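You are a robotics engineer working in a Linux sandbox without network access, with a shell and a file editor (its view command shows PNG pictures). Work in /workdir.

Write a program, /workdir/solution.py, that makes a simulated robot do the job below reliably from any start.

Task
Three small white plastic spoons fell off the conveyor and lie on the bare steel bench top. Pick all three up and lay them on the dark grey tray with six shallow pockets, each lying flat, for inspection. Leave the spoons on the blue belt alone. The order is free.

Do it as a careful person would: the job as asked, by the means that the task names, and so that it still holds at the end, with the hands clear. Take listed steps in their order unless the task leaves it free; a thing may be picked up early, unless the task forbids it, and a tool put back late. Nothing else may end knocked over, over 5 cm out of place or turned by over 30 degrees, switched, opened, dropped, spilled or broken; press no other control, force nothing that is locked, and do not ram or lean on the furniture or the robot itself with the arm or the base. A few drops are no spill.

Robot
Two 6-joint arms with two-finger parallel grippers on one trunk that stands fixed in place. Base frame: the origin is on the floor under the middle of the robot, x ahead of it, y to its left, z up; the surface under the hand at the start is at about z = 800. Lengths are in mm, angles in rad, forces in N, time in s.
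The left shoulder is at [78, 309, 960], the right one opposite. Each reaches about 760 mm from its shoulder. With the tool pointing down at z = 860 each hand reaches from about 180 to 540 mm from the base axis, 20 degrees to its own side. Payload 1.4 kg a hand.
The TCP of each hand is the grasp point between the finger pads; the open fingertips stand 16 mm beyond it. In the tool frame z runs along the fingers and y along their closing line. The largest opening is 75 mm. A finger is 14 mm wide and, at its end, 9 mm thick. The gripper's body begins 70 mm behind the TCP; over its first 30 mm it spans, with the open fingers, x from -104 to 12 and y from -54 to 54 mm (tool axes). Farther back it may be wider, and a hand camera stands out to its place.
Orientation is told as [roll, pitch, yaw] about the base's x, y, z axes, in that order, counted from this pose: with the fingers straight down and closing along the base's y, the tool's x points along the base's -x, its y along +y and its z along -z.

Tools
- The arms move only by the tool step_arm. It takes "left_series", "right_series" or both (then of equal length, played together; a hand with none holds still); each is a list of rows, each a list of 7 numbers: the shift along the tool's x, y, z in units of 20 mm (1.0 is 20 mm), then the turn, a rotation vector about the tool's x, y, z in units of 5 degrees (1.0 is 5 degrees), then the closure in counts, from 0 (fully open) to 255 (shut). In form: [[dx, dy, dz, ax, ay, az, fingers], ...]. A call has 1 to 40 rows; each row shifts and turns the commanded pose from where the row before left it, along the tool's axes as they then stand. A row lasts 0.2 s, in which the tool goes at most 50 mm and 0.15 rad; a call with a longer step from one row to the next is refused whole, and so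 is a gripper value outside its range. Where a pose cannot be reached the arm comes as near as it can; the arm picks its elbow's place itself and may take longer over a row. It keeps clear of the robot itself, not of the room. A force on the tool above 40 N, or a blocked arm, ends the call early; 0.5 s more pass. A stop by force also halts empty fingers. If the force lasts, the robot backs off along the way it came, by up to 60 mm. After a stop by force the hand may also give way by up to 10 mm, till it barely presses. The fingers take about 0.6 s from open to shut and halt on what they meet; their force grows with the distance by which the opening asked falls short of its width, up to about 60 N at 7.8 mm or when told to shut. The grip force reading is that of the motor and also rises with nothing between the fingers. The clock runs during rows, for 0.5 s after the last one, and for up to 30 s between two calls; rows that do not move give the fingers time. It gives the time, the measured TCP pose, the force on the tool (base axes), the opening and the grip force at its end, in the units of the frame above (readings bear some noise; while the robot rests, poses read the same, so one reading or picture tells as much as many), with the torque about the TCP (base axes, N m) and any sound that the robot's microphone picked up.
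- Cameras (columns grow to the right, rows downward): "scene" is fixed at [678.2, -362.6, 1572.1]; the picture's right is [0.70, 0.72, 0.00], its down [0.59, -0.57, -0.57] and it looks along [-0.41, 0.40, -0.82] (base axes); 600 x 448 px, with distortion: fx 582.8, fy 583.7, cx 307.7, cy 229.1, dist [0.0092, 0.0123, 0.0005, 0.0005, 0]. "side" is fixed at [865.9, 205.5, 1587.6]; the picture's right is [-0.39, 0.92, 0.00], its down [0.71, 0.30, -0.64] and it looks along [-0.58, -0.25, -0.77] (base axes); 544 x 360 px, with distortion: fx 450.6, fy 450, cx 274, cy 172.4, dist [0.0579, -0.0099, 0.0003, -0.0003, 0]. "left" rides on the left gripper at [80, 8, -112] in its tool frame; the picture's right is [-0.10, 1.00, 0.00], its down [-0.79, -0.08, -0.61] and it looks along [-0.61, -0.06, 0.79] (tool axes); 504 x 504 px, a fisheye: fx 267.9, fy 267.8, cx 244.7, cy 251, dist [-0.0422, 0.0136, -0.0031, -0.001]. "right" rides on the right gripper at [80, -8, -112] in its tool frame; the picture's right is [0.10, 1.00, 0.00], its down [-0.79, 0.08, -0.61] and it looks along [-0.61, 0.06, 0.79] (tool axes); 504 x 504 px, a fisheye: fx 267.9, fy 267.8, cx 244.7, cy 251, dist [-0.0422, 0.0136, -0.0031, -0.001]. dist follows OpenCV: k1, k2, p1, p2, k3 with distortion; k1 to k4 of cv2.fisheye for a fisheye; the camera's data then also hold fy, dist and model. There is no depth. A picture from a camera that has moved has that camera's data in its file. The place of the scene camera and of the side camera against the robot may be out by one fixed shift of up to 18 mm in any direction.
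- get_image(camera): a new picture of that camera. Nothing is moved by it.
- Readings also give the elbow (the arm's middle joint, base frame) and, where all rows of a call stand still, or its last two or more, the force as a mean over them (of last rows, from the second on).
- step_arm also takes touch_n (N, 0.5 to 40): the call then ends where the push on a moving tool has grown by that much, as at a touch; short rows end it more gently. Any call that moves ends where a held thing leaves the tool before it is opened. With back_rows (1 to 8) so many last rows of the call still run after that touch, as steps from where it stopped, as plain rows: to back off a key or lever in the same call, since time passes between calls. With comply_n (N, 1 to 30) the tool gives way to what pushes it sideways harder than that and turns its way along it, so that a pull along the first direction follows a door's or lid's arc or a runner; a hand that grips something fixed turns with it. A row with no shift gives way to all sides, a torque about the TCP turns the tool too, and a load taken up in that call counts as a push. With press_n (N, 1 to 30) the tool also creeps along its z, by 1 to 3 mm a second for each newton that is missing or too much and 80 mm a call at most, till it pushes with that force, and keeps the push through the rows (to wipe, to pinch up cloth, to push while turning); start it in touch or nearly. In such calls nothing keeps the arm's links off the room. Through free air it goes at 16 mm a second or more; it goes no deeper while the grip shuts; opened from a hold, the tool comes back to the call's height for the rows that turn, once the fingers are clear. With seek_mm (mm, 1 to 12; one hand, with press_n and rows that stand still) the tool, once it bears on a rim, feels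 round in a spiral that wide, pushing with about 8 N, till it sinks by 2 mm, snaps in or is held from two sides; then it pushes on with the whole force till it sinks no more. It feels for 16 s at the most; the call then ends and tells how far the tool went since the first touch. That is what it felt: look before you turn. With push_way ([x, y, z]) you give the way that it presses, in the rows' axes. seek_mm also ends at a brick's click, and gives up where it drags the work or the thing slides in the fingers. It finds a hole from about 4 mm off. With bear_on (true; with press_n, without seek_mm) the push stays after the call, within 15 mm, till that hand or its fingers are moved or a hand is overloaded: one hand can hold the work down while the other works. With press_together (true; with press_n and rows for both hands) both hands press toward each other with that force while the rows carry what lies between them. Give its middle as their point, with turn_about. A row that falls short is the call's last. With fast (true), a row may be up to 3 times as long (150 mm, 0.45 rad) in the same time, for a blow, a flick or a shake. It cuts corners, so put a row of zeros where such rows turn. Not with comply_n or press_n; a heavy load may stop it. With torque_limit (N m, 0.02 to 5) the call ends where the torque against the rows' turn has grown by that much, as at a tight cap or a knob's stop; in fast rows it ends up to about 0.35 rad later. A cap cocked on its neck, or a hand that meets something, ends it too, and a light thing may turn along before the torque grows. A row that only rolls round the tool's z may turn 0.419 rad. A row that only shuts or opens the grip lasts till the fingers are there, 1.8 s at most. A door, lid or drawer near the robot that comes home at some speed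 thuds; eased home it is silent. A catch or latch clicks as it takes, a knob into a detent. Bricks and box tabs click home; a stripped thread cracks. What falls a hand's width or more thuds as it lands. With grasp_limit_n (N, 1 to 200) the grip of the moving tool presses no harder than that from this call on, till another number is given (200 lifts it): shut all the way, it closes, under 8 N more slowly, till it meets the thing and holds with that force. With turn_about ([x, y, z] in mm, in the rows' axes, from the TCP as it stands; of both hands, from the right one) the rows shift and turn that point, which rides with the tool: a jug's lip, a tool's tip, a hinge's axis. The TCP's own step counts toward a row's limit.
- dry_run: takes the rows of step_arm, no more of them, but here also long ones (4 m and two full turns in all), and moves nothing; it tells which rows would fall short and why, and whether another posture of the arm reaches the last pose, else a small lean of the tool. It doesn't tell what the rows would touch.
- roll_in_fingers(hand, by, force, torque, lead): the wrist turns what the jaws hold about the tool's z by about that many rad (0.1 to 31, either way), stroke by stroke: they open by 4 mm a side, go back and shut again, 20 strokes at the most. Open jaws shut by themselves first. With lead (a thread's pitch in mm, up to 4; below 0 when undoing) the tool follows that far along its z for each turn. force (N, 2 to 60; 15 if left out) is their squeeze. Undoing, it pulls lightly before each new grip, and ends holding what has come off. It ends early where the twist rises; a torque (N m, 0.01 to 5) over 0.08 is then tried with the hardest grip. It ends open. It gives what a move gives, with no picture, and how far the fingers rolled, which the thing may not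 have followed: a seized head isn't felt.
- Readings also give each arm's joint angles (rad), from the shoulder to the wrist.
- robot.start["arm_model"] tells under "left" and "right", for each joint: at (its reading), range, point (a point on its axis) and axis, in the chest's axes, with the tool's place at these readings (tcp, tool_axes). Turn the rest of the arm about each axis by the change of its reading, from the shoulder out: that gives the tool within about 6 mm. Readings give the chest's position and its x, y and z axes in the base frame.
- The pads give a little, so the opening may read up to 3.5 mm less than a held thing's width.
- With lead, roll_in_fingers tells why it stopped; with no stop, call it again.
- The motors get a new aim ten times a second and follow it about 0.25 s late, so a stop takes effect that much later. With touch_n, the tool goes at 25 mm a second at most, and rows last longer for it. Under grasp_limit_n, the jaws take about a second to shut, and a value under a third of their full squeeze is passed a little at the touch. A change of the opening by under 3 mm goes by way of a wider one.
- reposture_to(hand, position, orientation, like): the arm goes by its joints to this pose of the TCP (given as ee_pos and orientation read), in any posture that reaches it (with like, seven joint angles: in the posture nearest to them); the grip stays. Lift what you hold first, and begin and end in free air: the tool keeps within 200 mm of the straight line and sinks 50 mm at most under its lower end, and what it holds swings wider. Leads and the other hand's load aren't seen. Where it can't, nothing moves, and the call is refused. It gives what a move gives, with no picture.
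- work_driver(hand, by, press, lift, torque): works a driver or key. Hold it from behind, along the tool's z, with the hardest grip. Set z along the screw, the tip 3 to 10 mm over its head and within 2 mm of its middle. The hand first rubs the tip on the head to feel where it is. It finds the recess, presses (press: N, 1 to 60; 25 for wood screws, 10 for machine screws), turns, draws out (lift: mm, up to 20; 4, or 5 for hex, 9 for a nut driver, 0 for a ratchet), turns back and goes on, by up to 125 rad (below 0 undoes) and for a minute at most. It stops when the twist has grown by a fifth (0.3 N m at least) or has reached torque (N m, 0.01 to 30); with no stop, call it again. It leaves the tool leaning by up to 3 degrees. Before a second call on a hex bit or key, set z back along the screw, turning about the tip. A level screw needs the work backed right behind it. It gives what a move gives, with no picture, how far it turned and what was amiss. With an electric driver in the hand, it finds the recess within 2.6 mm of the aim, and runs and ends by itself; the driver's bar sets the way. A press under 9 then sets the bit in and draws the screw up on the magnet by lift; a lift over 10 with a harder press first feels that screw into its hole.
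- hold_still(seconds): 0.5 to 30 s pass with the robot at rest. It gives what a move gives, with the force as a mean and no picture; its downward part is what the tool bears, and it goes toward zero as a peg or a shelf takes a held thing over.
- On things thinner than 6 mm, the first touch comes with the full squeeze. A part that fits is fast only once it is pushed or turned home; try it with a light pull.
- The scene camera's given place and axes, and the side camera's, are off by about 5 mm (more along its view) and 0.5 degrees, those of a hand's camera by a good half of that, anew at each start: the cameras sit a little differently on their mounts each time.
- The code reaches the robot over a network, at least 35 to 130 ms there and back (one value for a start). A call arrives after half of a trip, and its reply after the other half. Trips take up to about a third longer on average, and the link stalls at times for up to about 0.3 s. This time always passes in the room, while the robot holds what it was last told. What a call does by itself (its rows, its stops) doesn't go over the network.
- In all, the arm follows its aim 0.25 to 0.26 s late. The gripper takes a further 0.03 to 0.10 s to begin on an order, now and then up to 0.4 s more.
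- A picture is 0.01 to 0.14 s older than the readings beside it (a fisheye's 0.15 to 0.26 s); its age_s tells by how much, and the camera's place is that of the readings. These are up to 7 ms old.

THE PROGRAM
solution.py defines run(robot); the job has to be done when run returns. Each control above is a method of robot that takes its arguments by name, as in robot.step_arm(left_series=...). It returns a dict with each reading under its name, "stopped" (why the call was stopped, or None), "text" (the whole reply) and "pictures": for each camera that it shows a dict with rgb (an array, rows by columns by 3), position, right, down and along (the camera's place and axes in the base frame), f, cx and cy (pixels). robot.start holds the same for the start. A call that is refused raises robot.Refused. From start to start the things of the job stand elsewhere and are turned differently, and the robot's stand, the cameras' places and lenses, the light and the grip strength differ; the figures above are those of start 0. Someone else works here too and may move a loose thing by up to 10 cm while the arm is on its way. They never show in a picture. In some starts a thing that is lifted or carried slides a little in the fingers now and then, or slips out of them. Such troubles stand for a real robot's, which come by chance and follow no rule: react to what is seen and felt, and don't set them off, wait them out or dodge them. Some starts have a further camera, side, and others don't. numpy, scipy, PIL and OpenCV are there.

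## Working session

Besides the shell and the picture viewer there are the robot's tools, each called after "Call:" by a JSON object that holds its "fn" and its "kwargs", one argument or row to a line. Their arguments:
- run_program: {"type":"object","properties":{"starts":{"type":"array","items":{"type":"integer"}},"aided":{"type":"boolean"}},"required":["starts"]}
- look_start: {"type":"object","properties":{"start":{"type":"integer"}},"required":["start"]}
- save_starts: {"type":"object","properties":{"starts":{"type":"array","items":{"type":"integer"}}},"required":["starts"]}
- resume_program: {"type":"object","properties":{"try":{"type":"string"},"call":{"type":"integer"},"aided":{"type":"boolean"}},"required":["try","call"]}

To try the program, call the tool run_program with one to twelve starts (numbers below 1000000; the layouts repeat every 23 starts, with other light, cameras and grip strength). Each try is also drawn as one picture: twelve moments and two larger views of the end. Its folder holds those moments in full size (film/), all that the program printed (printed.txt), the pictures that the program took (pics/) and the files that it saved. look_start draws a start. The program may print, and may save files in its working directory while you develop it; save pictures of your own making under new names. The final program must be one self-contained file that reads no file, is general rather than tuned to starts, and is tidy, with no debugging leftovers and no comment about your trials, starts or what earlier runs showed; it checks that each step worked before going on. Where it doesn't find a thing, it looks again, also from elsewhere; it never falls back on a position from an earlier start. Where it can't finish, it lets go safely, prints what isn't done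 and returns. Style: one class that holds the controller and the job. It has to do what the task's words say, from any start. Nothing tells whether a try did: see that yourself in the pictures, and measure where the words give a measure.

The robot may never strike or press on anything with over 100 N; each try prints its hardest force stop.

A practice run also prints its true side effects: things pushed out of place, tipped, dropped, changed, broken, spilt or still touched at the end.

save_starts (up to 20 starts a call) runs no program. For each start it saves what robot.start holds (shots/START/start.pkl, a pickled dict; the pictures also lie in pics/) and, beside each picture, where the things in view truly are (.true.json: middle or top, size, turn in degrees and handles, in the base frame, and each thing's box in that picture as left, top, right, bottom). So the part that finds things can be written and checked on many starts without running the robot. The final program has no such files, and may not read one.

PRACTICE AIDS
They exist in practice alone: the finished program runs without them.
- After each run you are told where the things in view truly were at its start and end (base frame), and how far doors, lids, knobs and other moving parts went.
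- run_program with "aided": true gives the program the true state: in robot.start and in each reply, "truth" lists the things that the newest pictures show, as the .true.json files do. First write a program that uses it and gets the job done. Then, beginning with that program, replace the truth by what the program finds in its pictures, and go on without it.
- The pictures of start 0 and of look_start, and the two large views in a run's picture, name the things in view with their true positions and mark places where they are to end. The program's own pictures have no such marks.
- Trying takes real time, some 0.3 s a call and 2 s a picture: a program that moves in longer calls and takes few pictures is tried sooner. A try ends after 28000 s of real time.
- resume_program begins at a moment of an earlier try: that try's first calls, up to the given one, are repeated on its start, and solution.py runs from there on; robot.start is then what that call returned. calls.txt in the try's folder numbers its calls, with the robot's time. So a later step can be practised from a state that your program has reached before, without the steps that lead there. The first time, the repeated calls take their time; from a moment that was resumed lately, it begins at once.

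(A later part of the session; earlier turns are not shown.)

```bash
cd /workdir; cat src/a_head.py src/b_tray.py
```

```text
"""Pick the three fallen spoons off the bench and lay each in a pocket of the sample tray.

Lengths are in mm and angles in rad.  A pose is a 4 x 4 matrix.
"""
import itertools
import math
from types import SimpleNamespace

import cv2
import numpy as np
from scipy.ndimage import map_coordinates, maximum_filter, uniform_filter1d
from scipy.spatial.transform import Rotation

HANDS = ("left", "right")
SIDE = {"left": 1.0, "right": -1.0}
OTHER = {"left": "right", "right": "left"}
SPOONS = 3

BENCH_Z = 800.0
SEARCH_AREA = ((150.0, 690.0), (-460.0, 460.0))   # x and y range of the bench within reach
MIDDLE = (370.0, 440.0)    # x range that is well clear of both the bench's edge and the conveyor

PLATE_EDGES = (860.0, 927.0)     # heights of the plate across the conveyor's end
PLATE_SLOT = 370.0               # width of the dark slot under it
# Blocks that go back from a front: its x, the y of its middle, half its width and its top.
CONVEYOR_BLOCKS = np.array([(0, 0, 200, 927), (-42, 0, 75, 845)], float)     # the plate, and the handle before it
UNSEEN_CONVEYOR = np.array([(550, 0, 1000, 930)], float)                     # all the room that it could take up
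CLEARANCE = 25.0           # kept from the conveyor wherever there is a choice
LEAST_CLEARANCE = 8.0

TRAY_SIZE = (152.2, 124.3)
TRAY_HEIGHT = 11.0
TRAY_Z = BENCH_Z + TRAY_HEIGHT
POCKET_SIZE = (64.5, 31.6)
POCKETS = np.array([(36.2 * i, 38.85 * j) for i in (-1, 1) for j in (-1, 0, 1)])
TRAY_SPREAD = np.array([30, 30, 15, 0.08, 0.08, 0.2])     # how far the tray may lie from a guess

BOWL = (21.0, 13.0)        # half length and half width of a spoon's bowl
STUB = 10.0                # how far the handle's stub stands out from the bowl
SPOON_OUTLINE = np.array([(21, 0, 0)] + [(x, side * y, 0) for x, y in ((0, 13), (15, 9), (-15, 9), (-31, 4))
                                         for side in (-1, 1)], float)
SPOON_PARTS = np.array([(0, 0, 0), (-26, 0, 0)], float)     # the middle of the bowl and of the stub
RIM_HEIGHT = 5.5           # height of the bowl's rim over what the spoon lies on

TIP = 16.0                 # the fingertips stand this far beyond the TCP
# A finger as the hand camera sees it, y counted from its pad: straight edges (from, to, outward) and hulls.
FINGER_EDGES = (
    ((-9.2, 0, 10), (-33, 1, -16), (0, -1, 0)), ((6.2, 3.4, 11), (6.2, 6.6, -7), (0, 1, 0)),
    ((6.4, 8.2, -14), (6.5, 18.1, -38), (0, 1, 0)), ((5.9, 1.7, 15.5), (5.9, 2.7, 15.5), (1, 0, 0)),
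)
FINGER_HULLS = (
    ((8, -1, 17), (8, 4, 17), (-5, -1, 15), (10, 10, -17), (-22, -1, -20), (10, -1, -17)),
    ((10, 10, -17), (0, 32, -45), (10, 27, -68), (10, -1, -68), (-60, -1, -55), (-22, -1, -20)),
)
# The outermost points of a finger, and of the gripper's body with its camera.
FINGER_POINTS = np.array([(-9, 4, 16), (8, 4, 16), (-33, 4, -16), (6, 9, -16), (-60, 4, -55), (6, 19, -38)], float)
BODY_POINTS = np.array([(x, 54, z) for x in (-104, -75, -46, -17, 12) for z in (-70, -100)] + [(100, 25, -112)], float)
TOOL_DOWN = np.diag([-1.0, 1.0, -1.0])
STILL = [0.0] * 6          # a row that does not move
FINGER_HALF_WIDTH = 7.0
FULL_OPENING = 75.0
OPENING = 40.0             # leaves room round a spoon, and keeps the fingers off its neighbours
STEER_OPENING = 18.0       # sets one fingertip on each half of a spoon
SLIDE_OPENING = 8.0        # sets both on its bowl
GRIP_FORCE = 12.0
GUARD_FORCE = 24.0         # ends a descent; the joints' friction alone can read nearly as much
SLIDE_FORCE = 2.0
PINCH_FORCE = 10.0         # keeps the fingertips down on the bench while they shut
BUMP_TORQUE = 0.8          # N m; more than the fingertips can cause, so the gripper's body has met something

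# How far each joint's aim must lead it before it moves; the shoulder (second) sticks the most.
FRICTION = np.array([0.003, 0.011, 0.006, 0.003, 0.004, 0.004])
SWING, SHOULDER, ELBOW, WRIST_ROLL = 0, 1, 2, 5
POSE_WEIGHTS = np.array([1, 1, 1, 25, 25, 40])     # what a mm and a rad of pose error count
# How far the joints' true angles and the arm's true place may lie from the readings.
ARM_ERRORS = np.array([0.015, 0.02, 0.02, 0.05, 0.04, 0.05, 5, 5, 5])

# Heights of the fingertips over the surface that they work on.
LOOK_HEIGHT = 55.0
CARRY_HEIGHT = 35.0
AIM_HEIGHT = 15.0
RELEASE_HEIGHT = 6.0
RELEASE_TOLERANCE = np.array([2.5, 1.3, 1.6, 0.07])     # along the pocket, across it, in height and in yaw
SEATED_TURN = 0.33         # turned by more against its pocket, a spoon rides on the ribs
TRAY_MARGIN = 5.0          # a bowl whose middle is nearer than this to the tray's edge lies on the tray

PARK = (250.0, 330.0, 990.0)
SURVEY_POINTS = ((320, 260), (480, 220), (480, 50), (320, 60))    # y counts toward the hand's own side
SURVEY_TURNS = (0.0, 0.7, -0.7, 1.3)
LEANS = np.radians([0, 7, 14, 20, 25, 30])
# Ways to grip: where along the spoon, the fingers' turn against it, their opening, the width that they then hold,
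# and what that way costs in a plan.
BOWL_GRIPS = ((0, 0, OPENING, 26, 0), (0, 0.35, OPENING, 26, 2), (0, -0.35, OPENING, 26, 2),
              (-STUB / 2, math.pi / 2, 66, 52, 2.5))
STUB_GRIPS = ((-23, 0, OPENING, 12.5, 0),)
# Ways to stand on a spoon and slide it: the hand's lean, and its turn against the spoon.
SLIDE_STANCES = np.radians(list(itertools.product((0, 14, 25, 31, 36), range(0, 360, 15))))
STEER_STANCES = np.radians(list(itertools.product((0, 7, 14), (90, -90))))
RELAY_COST = 4.0
SPOON_SCORE = 0.30         # the least score at which a find may be a spoon
CLOSE_SCORE = 0.35         # the least that a spoon scores from straight above
SURE_SCORE = 0.42          # clutter stays under this
ROUNDS = 30
NUDGES = 6


# ---------------------------------------------------------------- geometry

def pose(rotation=np.eye(3), position=(0, 0, 0)):
    matrix = np.eye(4)
    matrix[:3, :3], matrix[:3, 3] = rotation, position
    return matrix


def turn(vector):
    return cv2.Rodrigues(np.asarray(vector, float))[0]


def turn_vector(rotation):
    return Rotation.from_matrix(rotation).as_rotvec()


def nudge(x):
    """The pose of a small motion: three shifts, then a rotation vector."""
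    return pose(turn(x[3:6]), x[:3])


def flat_pose(x, y, z, yaw):
    return pose(turn((0, 0, yaw)), (x, y, z))


def apply(matrix, points):
    return np.asarray(points, float) @ matrix[:3, :3].T + matrix[:3, 3]


def inverse(matrix):
    return pose(matrix[:3, :3].T, -matrix[:3, :3].T @ matrix[:3, 3])


def heading(matrix):
    """Yaw of a pose, taken from its y axis, which stays level when a tool leans."""
    return math.atan2(-matrix[0, 1], matrix[1, 1])


def wrap(angle, period=2 * math.pi):
    return (angle + period / 2) % period - period / 2


def difference(a, b):
    """The shift and the rotation vector, in base axes, that take pose b to pose a."""
    return np.r_[a[:3, 3] - b[:3, 3], turn_vector(a[:3, :3] @ b[:3, :3].T)]


def raised(matrix, height):
    return pose(position=(0, 0, height)) @ matrix


def gap(a, b):
    """Level distance between two poses."""
    return float(np.linalg.norm(a[:2, 3] - b[:2, 3]))


def within(area, place):
    return all(low < at < high for (low, high), at in zip(area, place[:2, 3]))


def off_middle(place):
    return max(MIDDLE[0] - place[0, 3], place[0, 3] - MIDDLE[1], 0)


def nearer_hand(place):
    return "left" if place[1, 3] > 0 else "right"


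def arm_chain(start, hand):
    """The moving joints of an arm, in the base frame."""
    model = start["arm_model"][hand]
    chest = pose(np.array(start["chest axes"]).T, start["chest position"])
    axes = np.array(model["axis"], float) @ chest[:3, :3].T
    used = np.linalg.norm(axes, axis=1) > 0.5
    return SimpleNamespace(
        used=used, at=np.array(model["at"])[used], limits=np.array(model["range"])[used],
        points=apply(chest, model["point"])[used],
        axes=axes[used] / np.linalg.norm(axes[used], axis=1, keepdims=True),
        tool=chest @ pose(np.array(model["tool_axes"]).T, model["tcp"]))


def forward(chain, joints):
    """Tool pose and Jacobian at these joint angles."""
    link, points, axes = np.eye(4), [], []
    for point, axis, angle in zip(chain.points, chain.axes, joints - chain.at):
        points.append(apply(link, point))
        axes.append(link[:3, :3] @ axis)
        rotation = turn(axis * angle)
        link = link @ pose(rotation, point - rotation @ point)
    tool = link @ chain.tool
    return tool, np.hstack([np.cross(axes, tool[:3, 3] - np.array(points)), axes]).T


def solve_arm(chain, tool):
    """Joint angles, elbow up, that bring the tool as near to a pose as they can, and the miss that is left."""
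    def bearing(point):
        return math.atan2(point[1] - chain.points[0, 1], point[0] - chain.points[0, 0])

    swing = (bearing(tool[:3, 3]) - bearing(chain.points[3])) * chain.axes[0, 2]
    roll = wrap(heading(tool) - bearing(tool[:3, 3])) * chain.axes[WRIST_ROLL, 2]
    joints = np.array([chain.at[0] + swing, 0.7, 2.0, 0.7, math.pi / 2, np.clip(roll, -2, 2)])
    weights = np.array([1, 1, 1, 200, 200, 200])
    for _ in range(25):
        reached, slope = forward(chain, joints)
        miss, slope = difference(tool, reached) * weights, slope * weights[:, None]
        if np.linalg.norm(miss) < 0.1:
            break
        change = np.linalg.solve(slope.T @ slope + 30 * np.eye(6), slope.T @ miss)
        joints = np.clip(joints + change * min(1, 0.4 / abs(change).max()), *chain.limits.T)
    return joints, float(np.linalg.norm(miss))


def path_between(first, last, pace):
    """Tool poses, at most pace mm apart, on the straight way from one to another."""
    yaws = heading(first), heading(last)
    start, end = (turn((0, 0, -yaw)) @ matrix[:3, :3] for yaw, matrix in zip(yaws, (first, last)))
    tilt, shift = turn_vector(start.T @ end), last[:3, 3] - first[:3, 3]
    count = math.ceil(max(np.linalg.norm(shift) / pace, (abs(yaws[1] - yaws[0]) + np.linalg.norm(tilt)) / 0.13, 1))
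    return [pose(turn((0, 0, np.interp(s, (0, 1), yaws))) @ start @ turn(s * tilt), first[:3, 3] + s * shift)
            for s in np.linspace(0, 1, count + 1)]


def rows_along(path):
    """The rows, without the closure, that follow a path."""
    steps = [inverse(before) @ after for before, after in zip(path, path[1:])]
    return [np.r_[step[:3, 3] / 20, np.degrees(turn_vector(step[:3, :3])) / 5].tolist() for step in steps]


def tool_over(place, lean, height=0.0):
    """The tool whose pads straddle a bowl at this place, leaning along it, its tips height over the support."""
    lowest = TIP * math.cos(lean) + FINGER_HALF_WIDTH * math.sin(lean)
    back = (lowest - RIM_HEIGHT) * math.tan(lean) - 4 * math.sin(lean)
    return place @ pose(turn((0, -lean, 0)) @ TOOL_DOWN, (-back, 0, lowest - RIM_HEIGHT + height))


def tool_for(grip, height):
    return tool_over(grip.spoon.pose @ grip.offset, grip.lean, height)


def clearance(blocks, points):
    """How far the nearest of some points lies outside the blocks; below zero if inside."""
    x, y, z = np.reshape(points, (-1, 3, 1)).transpose(1, 0, 2)
    front, middle, half_width, top = blocks.T
    return np.max([front - x, abs(y - middle) - half_width, z - top], axis=0).min()


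# ---------------------------------------------------------------- cameras

def make_view(picture):
    axes = np.array([picture["right"], picture["down"], picture["along"]], float).T
    grey = cv2.cvtColor(np.ascontiguousarray(picture["rgb"]), cv2.COLOR_RGB2GRAY).astype(np.float32)
    view = SimpleNamespace(
        rgb=picture["rgb"], grey=grey, pose=pose(Rotation.from_matrix(axes).as_matrix(), picture["position"]),
        focal=np.array([picture["f"], picture.get("fy", picture["f"])], float),
        centre=np.array([picture["cx"], picture["cy"]], float),
        dist=np.array(picture.get("dist", np.zeros(5)), float),
        fisheye=picture.get("model") == "fisheye",
        clear=np.zeros(grey.shape, np.uint8))
    view.clear[3:-3, 3:-3] = 1
    if view.fisheye:
        rows, columns = np.indices(grey.shape)
        view.clear[np.hypot(columns - view.centre[0], rows - view.centre[1]) > view.focal[0]] = 0
    return view


def pixels(view, points, frame=None):
    """Where points appear; frame takes them to the camera's axes (default: base points)."""
    x, y, z = np.moveaxis(apply(inverse(view.pose) if frame is None else frame, points), -1, 0)
    k = view.dist
    if view.fisheye:
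        radius = np.hypot(x, y) + 1e-9
        angle = np.arctan2(radius, z)
        a2 = np.minimum(angle, 1.3) ** 2
        scale = angle * (1 + a2 * (k[0] + a2 * (k[1] + a2 * (k[2] + a2 * k[3])))) / radius
        u, v = x * scale, y * scale
    else:
        x, y = x / np.maximum(z, 1.0), y / np.maximum(z, 1.0)
        r2 = np.minimum(x * x + y * y, 1.0)
        scale = 1 + r2 * (k[0] + r2 * (k[1] + r2 * k[4]))
        u = x * scale + 2 * k[2] * x * y + k[3] * (r2 + 2 * x * x)
        v = y * scale + 2 * k[3] * x * y + k[2] * (r2 + 2 * y * y)
    return np.stack([u, v], -1) * view.focal + view.centre


def sample(image, uv, order=1):
    return map_coordinates(image, [uv[..., 1], uv[..., 0]], order=order)


def in_sight(view, points):
    return bool(sample(view.clear, pixels(view, points), 0).all())


def hide_gripper(view, tool_in_camera, opening):
    """Mark the part of a hand camera's picture that its own gripper covers."""
    hidden = np.zeros_like(view.clear)
    for side in (-1, 1):
        for hull in FINGER_HULLS:
            corners = (np.array(hull, float) + (0, opening / 2, 0)) * (1, side, 1)
            outline = cv2.convexHull(np.round(pixels(view, corners, tool_in_camera)).astype(np.int32))
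            cv2.fillConvexPoly(hidden, outline, 1)
    hidden[int(pixels(view, (10, 0, -58), tool_in_camera)[1]):] = 1
    view.clear[cv2.dilate(hidden, np.ones((9, 9), np.uint8)) > 0] = 0


def top_view(view, area, plane, step):
    """The picture laid flat on a plane: brightness, validity, and the x and y of its cells."""
    xs, ys = (np.arange(low, high, step) for low, high in area)
    x, y = np.meshgrid(xs, ys)
    uv = pixels(view, apply(plane, np.stack([x, y, np.zeros_like(x)], -1))).astype(np.float32)
    grey = cv2.remap(view.grey, uv, None, cv2.INTER_CUBIC, borderMode=cv2.BORDER_REPLICATE)
    clear = cv2.remap(view.clear, uv, None, cv2.INTER_NEAREST)
    return np.maximum(grey, 0), clear.astype(np.float32), xs, ys


def stencil_grid(radius, step, yaw):
    """Coordinates along and across yaw for the cells of a square stencil."""
    ticks = np.arange(-round(radius / step), round(radius / step) + 1) * step
    x, y = np.meshgrid(ticks, ticks)
    return x * math.cos(yaw) + y * math.sin(yaw), y * math.cos(yaw) - x * math.sin(yaw)


def correlate(image, stencil):
    return cv2.filter2D(image, -1, stencil.astype(np.float32), borderType=cv2.BORDER_CONSTANT)


def peaks(scores, yaws, xs, ys, z, spacing, least, most):
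    """The poses at the best local maxima of a stack of score maps, one for each yaw."""
    best = scores.max(0)
    cells = np.argwhere((best == maximum_filter(best, int(spacing / (xs[1] - xs[0])))) & (best > least))
    cells = sorted(map(tuple, cells), key=lambda cell: -best[cell])[:most]
    return [flat_pose(xs[j], ys[i], z, yaws[scores[:, i, j].argmax()]) for i, j in cells]


def edge_marks(start, end, outward, spacing):
    """Marks along a straight edge of a model; each is a point, the edge's direction and its outward normal."""
    length = math.dist(start, end)
    points = np.linspace(start, end, int(length / spacing) + 1)
    return np.array([(point, np.subtract(end, start) / length, outward) for point in points])


def find_edges(view, image, frame, marks, signs, reach):
    """Search across edge marks for the steepest rise (sign 1) or fall (-1) along their normals."""
    points, tangents, normals = marks.transpose(1, 0, 2)
    uv = pixels(view, points, frame)
    along = pixels(view, points + tangents, frame) - uv
    along /= np.linalg.norm(along, axis=1, keepdims=True) + 1e-9
    across = along[:, ::-1] * (1, -1)
    across *= np.sign(np.sum((pixels(view, points + normals, frame) - uv) * across, 1, keepdims=True))
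    offsets = np.arange(-reach - 1, reach + 1.01, 0.5)
    line = uv[:, None] + offsets[:, None] * across[:, None]
    profile = np.mean([sample(image, line + shift * along[:, None]) for shift in (-1, 0, 1)], 0)
    slope = (profile[:, 4:] - profile[:, :-4]) * np.reshape(signs, (-1, 1))
    index = np.clip(slope.argmax(1), 1, slope.shape[1] - 2)
    before, peak, after = (slope[np.arange(len(index)), index + i] for i in (-1, 0, 1))
    fine = 0.25 * (before - after) / np.minimum(before - 2 * peak + after, -1e-6)
    offset = offsets[2:-2][index] + np.clip(fine, -0.5, 0.5)
    return SimpleNamespace(
        points=points, uv=uv + offset[:, None] * across, across=across, profile=profile,
        strength=np.where((peak >= before) & (peak >= after), peak, 0.0),
        seen=sample(view.clear, line, 0).all(1))


def fit_edges(view, frame, edges, use, prior_frame, spread, tolerance):
    """Move a model, tied to prior_frame by spread, onto found edges; gives its frame and the misses."""
    def misses(x):
        uv = pixels(view, edges.points[use], prior_frame @ nudge(x * spread))
        return np.sum((uv - edges.uv[use]) * edges.across[use], 1)

    moved = inverse(prior_frame) @ frame
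    x = np.r_[moved[:3, 3], turn_vector(moved[:3, :3])] / spread
    for _ in range(5):
        miss = misses(x)
        slope = np.stack([(misses(x + 1e-3 * e) - miss) / 1e-3 for e in np.eye(6)], 1)
        weighted = slope.T / (1 + (miss / tolerance) ** 2) / tolerance ** 2 / 4
        x = x - np.linalg.solve(weighted @ slope + np.eye(6), weighted @ miss + x)
    return prior_frame @ nudge(x * spread), misses(x)


def fit_fingers(view, tool_in_camera, opening):
    """The tool's pose in the camera's axes, fitted to the fingers' outline; None if that is unclear."""
    marks = np.vstack([edge_marks(*edge, 3) for edge in FINGER_EDGES])
    marks[:, 0, 1] += opening / 2
    marks, frame = np.vstack([marks, marks * (1, -1, 1)]), tool_in_camera
    spread = np.array([4, 4, 4, 0.004, 0.004, 0.004])
    for reach in (12, 6, 3, 2):
        edges = find_edges(view, view.grey / view.grey.mean(), frame, marks, 1, reach)
        frame, misses = fit_edges(view, frame, edges, edges.strength > 0.12, tool_in_camera, spread, reach / 5)
    return frame if np.sum(abs(misses) < 0.6) > 0.7 * len(marks) else None


# ---------------------------------------------------------------- the conveyor

def find_conveyor(views):
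    """The conveyor's blocks, from its pale end plate with the belt above and the slot below; None if unclear."""
    step, total, count = 4.0, 0.0, 1
    xs, ys = np.arange(460, 760, step), np.arange(-520, 520, step)
    for view in views:
        red = np.log(view.rgb[..., 0] + 15.0)
        for z, inward in zip(PLATE_EDGES, (5, -5)):
            uv = pixels(view, np.stack(np.meshgrid(xs, ys, (z + inward, z - inward)), -1))
            seen = sample(view.clear, uv, 0).all(-1)
            total, count = total + seen * np.clip(sample(red, uv) @ (1, -1), -0.3, 0.3), count + seen
    scores = uniform_filter1d(total / count, round(PLATE_SLOT / step), axis=0)
    i, j = np.unravel_index(scores.argmax(), scores.shape)
    return CONVEYOR_BLOCKS + (xs[j], ys[i], 0, 0) if scores[i, j] > 0.16 else None


# ---------------------------------------------------------------- the tray

def rectangle_marks(centre, size):
    """Edge marks on the sides of a level rectangle, clear of its corners."""
    marks = []
    for axis, side in itertools.product((0, 1), (-1, 1)):
        outward, half_side = np.eye(3)[axis] * side, np.eye(3)[1 - axis] * (size[1 - axis] / 2 - 4)
        middle = np.r_[centre, 0] + outward * size[axis] / 2
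        marks.append(edge_marks(middle - half_side, middle + half_side, outward, 5))
    return np.vstack(marks)


def tray_candidates(view, area):
    """Dark grey patches of the tray's size in brighter surroundings."""
    step, half = 4.0, np.array(TRAY_SIZE) / 2
    grey, clear, xs, ys = top_view(view, area, flat_pose(0, 0, TRAY_Z - 3, 0), step)
    if clear.sum() < 200:
        return []
    share = grey / (np.percentile(grey[clear > 0], 75) + 1)
    bright = np.interp(share, (0.6, 0.75), (0, 1)).astype(np.float32) * clear
    dark = np.interp(share, (0.1, 0.22, 0.6, 0.75), (0, 1, 1, 0)).astype(np.float32) * clear
    yaws, scores = np.arange(0, math.pi, math.pi / 36), []
    for yaw in yaws:
        u, v = stencil_grid(124, step, yaw)
        outside = np.maximum(abs(u) - half[0], abs(v) - half[1])
        score = 1.0
        for image, stencil in ((dark, outside < 0), (bright, (outside > 0) & (outside < 20))):
            score = score * correlate(image, stencil) / np.maximum(correlate(clear, stencil), 0.6 * stencil.sum())
        scores.append(score)
    return peaks(np.array(scores), yaws, xs, ys, TRAY_Z, 70, 0.25, 5)


def fit_outline(view, prior, dark, bright):
    """A rough pose of the tray in the camera's axes, from its dark outline alone."""
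    image = np.clip((view.grey - dark) / (bright - dark), 0.3, 0.65)
    frame, scale = prior, view.focal[0] / np.linalg.norm(prior[:3, 3])
    for reach in (16, 10, 6, 4):
        marks = rectangle_marks((0, 0), TRAY_SIZE)
        facing = np.sum((inverse(frame)[:3, 3] - marks[:, 0]) * marks[:, 2], 1) > 0
        marks[facing, 0, 2] = -TRAY_HEIGHT
        edges = find_edges(view, image, frame, marks, 1, max(3, round(reach * scale)))
        use = edges.seen & (edges.strength > 0.1)
        frame, _ = fit_edges(view, frame, edges, use, prior, TRAY_SPREAD, max(0.7, reach * scale / 5))
    return frame


def fit_ribs(view, frame, prior, dark, bright):
    """Refine a rough pose on the edges of the tray's top; quality is the share of those in view that fit."""
    rim = rectangle_marks((0, 0), TRAY_SIZE)
    marks = np.vstack([rim] + [rectangle_marks(centre, POCKET_SIZE) for centre in POCKETS])
    on_rim = np.arange(len(marks)) < len(rim)
    level, pale = np.log(view.grey + 15), math.log(0.6 * dark + 0.4 * bright + 15)
    scale = view.focal[0] / np.linalg.norm(frame[:3, 3])
    for reach in (3.5, 2.5, 1.5, 1.2):
        eye = inverse(frame)[:3, 3] - marks[:, 0]
        facing = np.sum(eye * marks[:, 2], 1) / eye[:, 2] * on_rim    # a wall that shows is darker than the top
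        edges = find_edges(view, level, frame, marks, np.where(facing > 0, -1, 1), max(2, round(reach * scale)))
        seen = edges.seen & ((facing <= 0) | (facing > 0.4)) & (on_rim | (edges.profile.max(1) < pale))
        use = seen & (edges.strength > 0.05)
        frame, misses = fit_edges(view, frame, edges, use, prior, TRAY_SPREAD, max(0.4, reach * scale / 4))
    fitting = int(np.sum(abs(misses) < 0.9))
    return SimpleNamespace(frame=frame, edges=fitting, quality=fitting / max(seen.sum(), 1), dark=dark, bright=bright)


def fit_tray(view, guess):
    """The tray's pose in the camera's axes, found from a guess; None if it does not fit."""
    prior = inverse(view.pose) @ guess
    rim, _, outward = rectangle_marks((0, 0), TRAY_SIZE).transpose(1, 0, 2)
    shades = []
    for points, rank in ((np.vstack([rim * size for size in (0.3, 0.5, 0.7, 0.9)]), 45), (rim + 18 * outward, 60)):
        uv = pixels(view, points, prior)
        values = sample(view.grey, uv)[sample(view.clear, uv, 0) > 0]
        if len(values) < 25:
            return None
        shades.append(np.percentile(values, rank))
    if shades[1] < 1.2 * shades[0]:
        return None
    fits = [fit_ribs(view, frame, prior, *shades) for frame in (prior, fit_outline(view, prior, *shades))]
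    fit = max(fits, key=lambda fit: fit.edges * fit.quality)
    return fit if fit.edges >= 60 and fit.quality >= 0.7 else None


def find_tray(view, area):
    for guess in tray_candidates(view, area):
        for variant in ((0, 0, 0, 0), (0, 0, 0, math.pi / 2), (0, 16, 0, math.pi / 2), (0, -16, 0, math.pi / 2)):
            fit = fit_tray(view, guess @ flat_pose(*variant))
            if fit:
                return fit
    return None
```

```bash
cd /workdir; cat src/c_spoon.py
```

```text
# ---------------------------------------------------------------- spoons
# A spoon's pose has its origin over the middle of the bowl, level with its top, and its x axis away from the stub.
# A flipped spoon lies on its rim and shows the keel that runs along its underside.

def spoon_pattern(flipped):
    """Points of a spoon that look brighter (weight > 0) or darker than what is round them.

    The weights have a column for each of eight stretches of the rim, and a last one for the ribbed stub or the keel.
    """
    angle = np.linspace(0.45 - math.pi, math.pi - 0.45, 56)
    rim = np.c_[BOWL[0] * np.cos(angle), BOWL[1] * np.sin(angle) * (0.99 - 0.04 * np.cos(angle)), 0 * angle]
    outward = rim / (BOWL[0] ** 2, BOWL[1] ** 2, 1)
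    outward /= np.linalg.norm(outward, axis=1, keepdims=True)
    if flipped:
        rim += 0.5 * outward - (0, 0, 5)
        lines = [((x0, side * (y0 + off)), (x1, side * (y1 + off)), weight)
                 for x0, y0, x1, y1 in ((-29.5, 3.5, -18, 4.4), (-15, 4.4, -5, 3.8), (-3, 3.7, 7, 3.1))
                 for off, weight in ((-0.9, 1.1), (0.9, -1.1)) for side in (-1, 1)]
        lines += [((x, -2.4), (x, 2.4), weight) for x, weight in ((-31.7, -1), (-29.9, 1))]
    else:
        lines = [((-21, 5.8 * side), (-29, 4.3 * side), 1) for side in (-1, 1)]
        lines += [((x, -2.8), (x, 2.8), weight)
                  for x, weight in ((-20.0, 1), (-22.1, -2.5), (-24.3, 1.5), (-26.6, -2.5), (-29.3, 1.5))]
    stretches, last = np.repeat(np.eye(9)[:8], 7, axis=0), np.tile(np.eye(9)[8], (5, 1))
    parts = [(rim - 0.8 * outward, stretches), (rim + 1.3 * outward, -stretches)]
    parts += [(np.linspace((*start, 0), (*end, 0), 5), weight * last) for start, end, weight in lines]
    points, weights = (np.vstack(column) for column in zip(*parts))
    return points, weights / abs(weights).sum()


def fine_detail(grey, step, faint=0.015):
    """Thin bright and dark marks of a flat view, scaled to -1 .. 1 once their contrast is more than faint."""
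    level = np.log(grey + 15)
    band = cv2.GaussianBlur(level, (0, 0), 0.3 / step) - cv2.GaussianBlur(level, (0, 0), 1.3 / step)
    return band / (abs(band) + faint)


def match_spoon(view, guess, flipped, reach=2.0, swing=0.25):
    """The spoon that fits best near a guessed pose and in its plane."""
    step, half = 0.4, reach + 42
    detail = fine_detail(top_view(view, [(-half, half)] * 2, guess, step)[0], step, 0.004 if flipped else 0.015)
    points, weights = spoon_pattern(flipped)
    eye = (inverse(guess) @ view.pose)[:3, 3]
    parallax = points[:, 2:] * eye[:2] / eye[2]
    best = np.zeros(3)
    for span, count in (((reach, reach, swing), 2 * round(reach) + 1), ((0.8, 0.8, 0.06), 7), ((0.2, 0.2, 0.02), 5)):
        xs, ys, yaws = (middle + np.linspace(-size, size, count) for middle, size in zip(best, span))
        shifts = np.stack(np.meshgrid(xs, ys), -1).reshape(-1, 1, 2)
        places = np.array([apply(flat_pose(half, half, 0, yaw), points)[:, :2] - parallax + shifts for yaw in yaws])
        parts = sample(detail, places / step) @ weights
        rim = parts[..., :-1]      # where the steel glares, it is brighter than the bowl
        scores = np.maximum(rim, -0.7 * rim).sum(-1) + parts[..., -1]
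        if flipped:                # both sides have a rim, so the keel has to show
            scores = np.minimum(scores, 2.8 * parts[..., -1])
        k, i = np.unravel_index(scores.argmax(), scores.shape)
        best = np.r_[shifts[i, 0], yaws[k]]
    return SimpleNamespace(score=float(scores.max()), pose=guess @ flat_pose(*best[:2], 0, best[2]), flipped=flipped)


def is_white(view, place):
    """Whether a bowl has no colour but the cast that the steel has in this picture."""
    steel = np.median(view.rgb[(view.clear > 0) & (view.grey > np.median(view.grey))], axis=0)
    bowl = cv2.getRectSubPix(np.ascontiguousarray(view.rgb), (5, 5), pixels(view, place[:3, 3]).tolist())
    share = (bowl.mean((0, 1)) + 1) / (steel + 1)
    return share.max() < 1.25 * share.min()


def top_stencil(flipped, radius, step, yaw):
    """The part of a spoon's pattern that is level with its top, drawn at this yaw."""
    points, weights = spoon_pattern(flipped)
    points, weights = points[points[:, 2] == 0], weights[points[:, 2] == 0].sum(1)
    middle = round(radius / step)
    cells = np.round(apply(flat_pose(0, 0, 0, yaw), points) / step).astype(int) + middle
    stencil = np.zeros((2 * middle + 1,) * 2)
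    np.add.at(stencil, (cells[:, 1], cells[:, 0]), weights / abs(weights).sum())
    return stencil


def find_spoons(view, area, z, spacing=40):
    """Pale things with a spoon's pattern whose top lies at height z, best first."""
    step, radius = 0.9, 33
    area = [(low - radius, high + radius) for low, high in area]
    grey, clear, xs, ys = top_view(view, area, flat_pose(0, 0, z, 0), step)
    detail = fine_detail(grey, step) * clear
    steel = np.percentile(view.grey[view.clear > 0], 70)
    pale = np.clip(5 * grey / steel - 2.3, 0, 1) * clear
    flaws = cv2.blur(1 - pale + 0.5 * abs(detail), (round(15 / step),) * 2)
    yaws, found = np.arange(-math.pi, math.pi, math.pi / 27), []
    for flipped in (False, True):
        scores = np.array([correlate(detail, top_stencil(flipped, radius, step, yaw)) for yaw in yaws])
        reverse = flat_pose(-23 if flipped else 0, 0, 0, math.pi)    # a rim or a keel looks alike from both ends
        for place in peaks(scores - (0.6 if flipped else 0.4) * flaws, yaws, xs, ys, z, spacing, 0.1, 7):
            found += [match_spoon(view, end, flipped, 3 if flipped else 2) for end in (place, place @ reverse)]
    for spoon in found:
        flaw = sample(flaws, (spoon.pose[None, :2, 3] - (xs[0], ys[0])) / step)[0]
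        shades = sample(view.grey, pixels(view, apply(spoon.pose, [(x, 0, 0) for x in range(-30, 10)]))) + 1
        spoon.score -= 0.5 * max(flaw - 0.2, 0) + max(0.7 - shades[:7].max() / np.median(shades[15:]), 0)
    spoons = []
    for spoon in sorted(found, key=lambda spoon: -spoon.score):
        apart = all((np.linalg.norm(apply(spoon.pose - better.pose, SPOON_PARTS), axis=1) > 12).all()
                    for better in spoons)
        if apart and spoon.score > SPOON_SCORE and is_white(view, spoon.pose):
            spoons.append(spoon)
    return spoons
```

```bash
cd /workdir; sed -n 1,340p src/d_job.py
```

```text
# ---------------------------------------------------------------- the job

class SpoonJob:
    """Finds the tray and the spoons with the hand cameras, and moves the spoons one at a time."""

    def __init__(self, robot):
        self.robot, self.reading = robot, robot.start
        self.arms = {hand: SimpleNamespace(
            chain=arm_chain(robot.start, hand),
            errors=np.zeros(9),       # six joint offsets and a shift, learnt from views of the tray
            mount=np.eye(4),          # the camera's true place on the hand against its given one,
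            shifts=[],                # and the single measurements of it
            direction=np.zeros(6),    # the way each joint moved last
            opening=OPENING, span=2 * BOWL[1], parked=False) for hand in HANDS}
        self.sightings = []           # views in which the tray was measured
        self.conveyor = UNSEEN_CONVEYOR
        self.tray = None              # pose of the middle of the tray's top
        self.loose = []               # spoons on the bench
        self.laid = []                # spoons on the tray
        self.checked = False          # whether that list tells how the tray stands now
        self.bumps = 0
        self.nudges = 0

    # ------------------------------------------------------------ where the hands are

    def joints(self, hand):
        return np.array(self.reading[f"{hand}_joint angles"])[self.arms[hand].chain.used]

    def read_pose(self, hand):
        rotation = Rotation.from_euler("xyz", self.reading[f"{hand}_orientation"]).as_matrix()
        return pose(rotation @ TOOL_DOWN, self.reading[f"{hand}_ee_pos"])

    def correction(self, hand, joints):
        """Takes a pose as it is read at these joint angles to where it truly is."""
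        chain, errors = self.arms[hand].chain, self.arms[hand].errors
        return pose(position=errors[6:]) @ forward(chain, joints + errors[:6])[0] @ inverse(forward(chain, joints)[0])

    def tool(self, hand):
        return self.correction(hand, self.joints(hand)) @ self.read_pose(hand)

    def joints_for(self, hand, tool):
        """The joint readings at which the tool truly has this pose, and whether it is in easy reach."""
        arm = self.arms[hand]
        joints, miss = solve_arm(arm.chain, pose(position=-arm.errors[6:]) @ tool)
        joints = joints - arm.errors[:6]
        spare = np.minimum(joints - arm.chain.limits[:, 0], arm.chain.limits[:, 1] - joints)
        return joints, miss < 1 and spare.min() > 0.1 and spare[ELBOW] > 0.18 and joints[ELBOW] > 0.45

    def hand_clearance(self, tool, opening=OPENING):
        half = np.vstack([FINGER_POINTS + (0, opening / 2, 0), BODY_POINTS])
        return clearance(self.conveyor, apply(tool, [half * (1, share, 1) for share in (-1, -0.5, 0, 0.5, 1)]))

    def width(self, hand):
        return self.reading[f"{hand}_grip_width"]

    def holding(self, hand):
        arm = self.arms[hand]
        return arm.opening == 0 and -5 < self.width(hand) - arm.span < 3

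    def bumped(self, hand):
        """Whether the last move ran into something with more than the fingertips."""
        hard_stop = any(word in (self.reading["stopped"] or "") for word in ("its limit", "blocked"))
        return hard_stop or np.linalg.norm(self.reading[f"{hand}_ft_torque"]) > BUMP_TORQUE

    # ------------------------------------------------------------ moving

    def play(self, hand, rows, **limits):
        """Play rows with the fingers as they were last told; True unless the call was stopped."""
        closure = round(255 * (1 - self.arms[hand].opening / FULL_OPENING))
        for first in range(0, len(rows), 40):
            series = [row + [closure] for row in rows[first:first + 40]]
            self.reading = self.robot.step_arm(**{f"{hand}_series": series}, **limits)
            self.bumps += self.bumped(hand)
            if self.reading["stopped"] or self.bumped(hand):
                return False
        return True

    def set_fingers(self, hand, opening):
        self.arms[hand].opening = opening
        for _ in range(4):
            before = self.width(hand)
            self.play(hand, [STILL] * 3, grasp_limit_n=GRIP_FORCE)
            if abs(self.width(hand) - opening) < 1.5 or abs(self.width(hand) - before) < 0.5:
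                break

    def pinch(self, hand):
        """Shut the fingers while they bear on the bench, so that they cannot ride up over sloping sides."""
        self.play(hand, [STILL] * 6, press_n=PINCH_FORCE)
        self.arms[hand].opening = 0
        self.play(hand, [STILL] * 14, press_n=PINCH_FORCE, grasp_limit_n=GRIP_FORCE)

    def drive(self, hand, change, pace=30.0, **limits):
        """Change the joint angles along a straight path of the tool, allowing for the joints' friction."""
        arm, joints = self.arms[hand], self.joints(hand)
        direction = np.where(abs(change) > 0.0015, np.sign(change), arm.direction)
        first = forward(arm.chain, joints + FRICTION * arm.direction)[0]
        last = forward(arm.chain, joints + change + FRICTION * direction)[0]
        done = self.play(hand, rows_along(path_between(first, last, pace)), **limits)
        arm.direction, arm.parked = direction * done, False
        return done

    def go(self, hand, tool, pace=30.0, **limits):
        """Move straight to a pose; False if something holds the hand up or it loses its load."""
        for _ in range(6):
            before = self.tool(hand)
            done = self.drive(hand, self.joints_for(hand, tool)[0] - self.joints(hand), pace, **limits)
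            if self.bumped(hand):
                return False
            if np.linalg.norm(difference(tool, self.tool(hand))[:3]) < 8:
                return True
            if not done and (not limits or np.linalg.norm(difference(before, self.tool(hand))[:3]) < 2):
                return False     # a guarded move that still gets on was only stopped by friction
        return False

    def trim(self, hand, error):
        """Take out a small pose error without the shoulder, which sticks too much for that."""
        slope = forward(self.arms[hand].chain, self.joints(hand))[1] * POSE_WEIGHTS[:, None]
        slope[:, SHOULDER] = 0
        change = np.linalg.solve(slope.T @ slope + 20 * np.eye(6), slope.T @ (error * POSE_WEIGHTS))
        return self.drive(hand, change, pace=6.0)

    def settle(self, hand, tool, tolerance):
        """Come down gently to a pose near the work and stand within tolerance of it."""
        if np.linalg.norm(difference(tool, self.tool(hand))[:3]) > 10:
            if not self.go(hand, raised(tool, 6), pace=5.0, touch_n=GUARD_FORCE):
                return False
        for _ in range(6):
            error = difference(tool, self.tool(hand))
            if np.linalg.norm(error[:3] * (1, 1, 0.7)) < tolerance and abs(error[5]) < 0.03:
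                break
            if not self.trim(hand, error):
                return False
        return True

    def rise(self, hand, z):
        """Lift the TCP straight up to z, if it is lower."""
        tool = self.tool(hand)
        if tool[2, 3] < z - 6:
            self.go(hand, raised(tool, z - tool[2, 3]), pace=15.0)

    def route(self, hand, tool):
        """The stops on the way to a pose, drawn back as far as it takes to get round the conveyor."""
        def clear(place):
            return self.hand_clearance(place, self.width(hand))

        ends = self.tool(hand), tool
        least = min(CLEARANCE, *map(clear, ends)) - 3
        for limit in np.arange(max(end[0, 3] for end in ends), MIDDLE[1] - 30, -30):
            stops = [pose(position=(min(limit - end[0, 3], 0), 0, 0)) @ end for end in ends]
            if min(map(clear, path_between(*stops, 15))) > least:
                return [stop for stop, end in zip(stops, ends) if gap(stop, end) > 1] + [tool]
        return [tool]

    def travel(self, hand, tool, height=LOOK_HEIGHT):
        """Go to a pose with the fingertips at least height over the bench, the other hand out of the way."""
        loaded = self.holding(hand)
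        self.park(OTHER[hand])
        self.rise(hand, BENCH_Z + TIP + height)
        return all(self.holding(hand) == loaded and self.go(hand, stop) for stop in self.route(hand, tool))

    def park(self, hand):
        if not self.arms[hand].parked:
            self.rise(hand, BENCH_Z + TIP + 80)
            self.go(hand, pose(TOOL_DOWN, np.array(PARK) * (1, SIDE[hand], 1)), pace=40.0)
            self.arms[hand].parked = True

    def touch_down(self, hand, tool):
        """Lower the fingers in short steps till they rest on something; gives how far over the pose that is."""
        heights = []
        for _ in range(20):
            error = difference(tool, self.tool(hand))
            heights.append(-error[2])
            if heights[-1] < -9 or (len(heights) > 2 and heights[-3] - heights[-1] < 0.7):
                break
            error[2] = -max(1.5, min(4.0, heights[-1] - 2))
            self.trim(hand, error)
        self.trim(hand, np.array([0, 0, 0.5, 0, 0, 0]))
        return heights[-1]

    # ------------------------------------------------------------ looking

    def look(self, hand):
        """A picture from a hand at rest.  The first ones also tell where the camera sits against the fingers."""
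        for _ in range(6):
            before = self.read_pose(hand)
            self.reading = self.robot.hold_still(seconds=0.5)
            if np.linalg.norm(difference(before, self.read_pose(hand)) * POSE_WEIGHTS) < 0.6:
                break
        arm, view = self.arms[hand], make_view(self.robot.get_image(camera=hand)["pictures"][hand])
        view.hand, view.joints, view.given = hand, self.joints(hand), view.pose
        tool = inverse(view.given) @ self.read_pose(hand)
        if len(arm.shifts) < 7 and arm.opening == OPENING:
            fitted = fit_fingers(view, tool, self.width(hand))
            if fitted is not None:
                arm.shifts.append((tool - fitted)[:3, 3])
                arm.mount = pose(position=np.median(arm.shifts, 0))
        hide_gripper(view, inverse(arm.mount) @ tool, self.width(hand))
        return self.located(view)

    def located(self, view):
        view.pose = self.correction(view.hand, view.joints) @ view.given @ self.arms[view.hand].mount
        return view

    def measure_tray(self, view, search=True):
        """Fit the tray where it was, or else wherever it is in the view, and learn from it."""
        fit = self.tray is not None and fit_tray(view, self.tray)
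        if not fit and search:
            fit = find_tray(view, SEARCH_AREA)
        if not fit:
            return False
        view.tray = fit
        if fit.quality > 0.8 and fit.edges > 100:
            self.sightings.append(view)
            self.calibrate()
        seen = self.located(view).pose @ fit.frame
        yaw = heading(seen)
        if self.tray is not None:
            yaw = heading(self.tray) + wrap(yaw - heading(self.tray), math.pi)
        self.tray = flat_pose(*seen[:3, 3], yaw)
        return True

    def calibrate(self):
        """Find the arms' errors from the tray being level, of known height, and mostly where it was before."""
        spread = np.tile(ARM_ERRORS, 2)
        for outlier in (30, 15, 8, 4, 3, 3):
            errors = np.concatenate([self.arms[hand].errors for hand in HANDS])
            terms, earlier = [], []
            for view in self.sightings:
                arm, column = self.arms[view.hand], 9 * HANDS.index(view.hand)
                tool, jacobian = forward(arm.chain, view.joints + arm.errors[:6])
                tray = self.located(view).pose @ view.tray.frame
                slope = np.zeros((6, 18))
                slope[:, column:column + 6] = jacobian
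                slope[:3, column:column + 6] += np.cross(jacobian[3:].T, tray[:3, 3] - tool[:3, 3]).T
                slope[:3, column + 6:column + 9] = np.eye(3)
                state = np.r_[tray[:3, 3] - (0, 0, TRAY_Z), -tray[1, 2], tray[0, 2], heading(tray)]
                far = max(np.linalg.norm(view.tray.frame[:3, 3]) / 220, 1)
                noise = np.array([1.5, 1.5, far, 0.006, 0.006, 0.01]) * far
                terms.append((state[2:5] / noise[2:5], slope[2:5] / noise[2:5, None]))
                for other_state, other_slope, other_noise in earlier[-3:]:
                    change, both = state - other_state, 1.5 * np.hypot(noise, other_noise)
                    change[5] = wrap(change[5], math.pi)
                    terms.append(((change / both)[[0, 1, 5]], ((slope - other_slope) / both[:, None])[[0, 1, 5]]))
                earlier.append((state, slope, noise))
            normal, gradient = np.diag(spread ** -2), errors / spread ** 2
            for miss, slope in terms:
                weight = 1 / (1 + miss @ miss / outlier ** 2) ** 2
                normal, gradient = normal + weight * slope.T @ slope, gradient + weight * slope.T @ miss
            for hand, values in zip(HANDS, np.split(errors - np.linalg.solve(normal, gradient), 2)):
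                self.arms[hand].errors = values

    def view_of(self, hand, point, distance, swing=0.0):
        """A picture that shows a point from this distance, clear of the fingers; None if out of reach."""
        base = self.arms[hand].chain.points[0]
        yaw = math.atan2(point[1] - base[1], point[0] - base[0]) + swing * SIDE[hand]
        sight = np.array([80.0, 0, -112]) + distance * np.array([-0.17, 0, 0.985])
        for lean in np.radians([0, 10, 20, 30, 40]):
            rotation = turn((0, 0, yaw)) @ turn((0, -lean, 0)) @ TOOL_DOWN
            tool = pose(rotation, (point[0], point[1], BENCH_Z) - rotation @ sight)
            if self.joints_for(hand, tool)[1] and self.hand_clearance(tool) > CLEARANCE:
                self.travel(hand, tool, 80)
                return self.look(hand)
        return None

    def note_spoons(self, view, centre, radius):
        """Bring the list of loose spoons up to date round a point."""
        area = [(max(low, at - radius), min(high, at + radius)) for (low, high), at in zip(SEARCH_AREA, centre)]
        for spoon in self.loose:
            near = np.linalg.norm(spoon.pose[:3, 3] - view.pose[:3, 3]) < 240
            if near and within(area, spoon.pose) and in_sight(view, apply(spoon.pose, SPOON_OUTLINE)):
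                spoon.score = 0.0
        for found in find_spoons(view, area, BENCH_Z + RIM_HEIGHT):
            spoon = next((spoon for spoon in self.loose if gap(spoon.pose, found.pose) < 24), None)
            if spoon is None:
                self.loose.append(SimpleNamespace(tries=0, **vars(found)))
            elif found.score > spoon.score - 0.05:
                spoon.pose, spoon.flipped, spoon.score = found.pose, found.flipped, max(found.score, spoon.score)
        self.loose = [spoon for spoon in self.loose if spoon.score > 0 and self.on_bench(spoon.pose)]

    def forget(self, spoon):
        self.loose = [other for other in self.loose if other is not spoon]

    def look_round(self, hand, point, distance=280):
        """Search the bench round a point, with this hand or else with the other."""
        view = self.view_of(hand, point, distance) or self.view_of(OTHER[hand], point, distance)
        if view:
            self.note_spoons(view, point, 0.6 * distance)

    def off_tray(self, place):
        """How far a place lies outside the tray's edge."""
        if self.tray is None:
            return math.inf
        return (abs((inverse(self.tray) @ place)[:2, 3]) - np.array(TRAY_SIZE) / 2).max()

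    def on_tray(self, place):
        return self.off_tray(place) < TRAY_MARGIN

    def on_bench(self, place):
        return within(SEARCH_AREA, place) and clearance(self.conveyor[:1], place[:3, 3]) > 0 and not self.on_tray(place)

    def survey(self, swing):
        """Look over the bench, the tray and the conveyor's end with both hands."""
        views = []
        for hand in HANDS:
            for x, y in SURVEY_POINTS:
                view = self.view_of(hand, (x, y * SIDE[hand]), 270, swing)
                if view:
                    self.measure_tray(view)
                    views.append((view, (x, y * SIDE[hand])))
            for turned in (swing + 0.8, swing - 0.5):
                view = self.tray is not None and self.view_of(hand, self.tray[:2, 3], 230, turned)
                if view:
                    self.measure_tray(view)
        conveyor = find_conveyor([self.located(view) for view, _ in views]) if views else None
        if conveyor is not None:
            self.conveyor = conveyor
        for view, point in views:
            self.note_spoons(view, point, 190)

    def inspect_tray(self, hand):
        """See what lies on the tray: over which pockets, and whether flat in one.  False without a full view."""
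        corners = np.c_[POCKETS * (1.8, 1.3), np.zeros(len(POCKETS))]
        for looker, swing in ((hand, 0.0), (hand, 0.0), (hand, 0.6), (OTHER[hand], 0.0)):
            view = self.tray is not None and self.view_of(looker, self.tray[:2, 3], 240, swing)
            if view and self.measure_tray(view) and in_sight(view, apply(self.tray, corners)):
                break
        else:
            return False
        self.loose, self.laid = [spoon for spoon in self.loose if self.on_bench(spoon.pose)], []
        area = [(at - 100, at + 100) for at in self.tray[:2, 3]]
        for spoon in find_spoons(view, area, self.tray[2, 3] - 0.5, spacing=16):
            shade = np.median(sample(view.grey, pixels(view, apply(spoon.pose, SPOON_OUTLINE[:3] / 2))))
            pale = shade > (view.tray.dark + view.tray.bright) / 2
            if pale and spoon.score > CLOSE_SCORE and self.on_tray(spoon.pose):
                outline = apply(inverse(self.tray) @ spoon.pose, SPOON_OUTLINE)
                beyond = (abs(outline[:, None, :2] - POCKETS) - np.array(POCKET_SIZE) / 2).max(2)
                straight = abs(wrap(heading(spoon.pose) - heading(self.tray), math.pi)) < SEATED_TURN
                spoon.pockets, spoon.seated = np.flatnonzero(beyond.min(0) < 0), straight and beyond.max(0).min() < 1.2
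```

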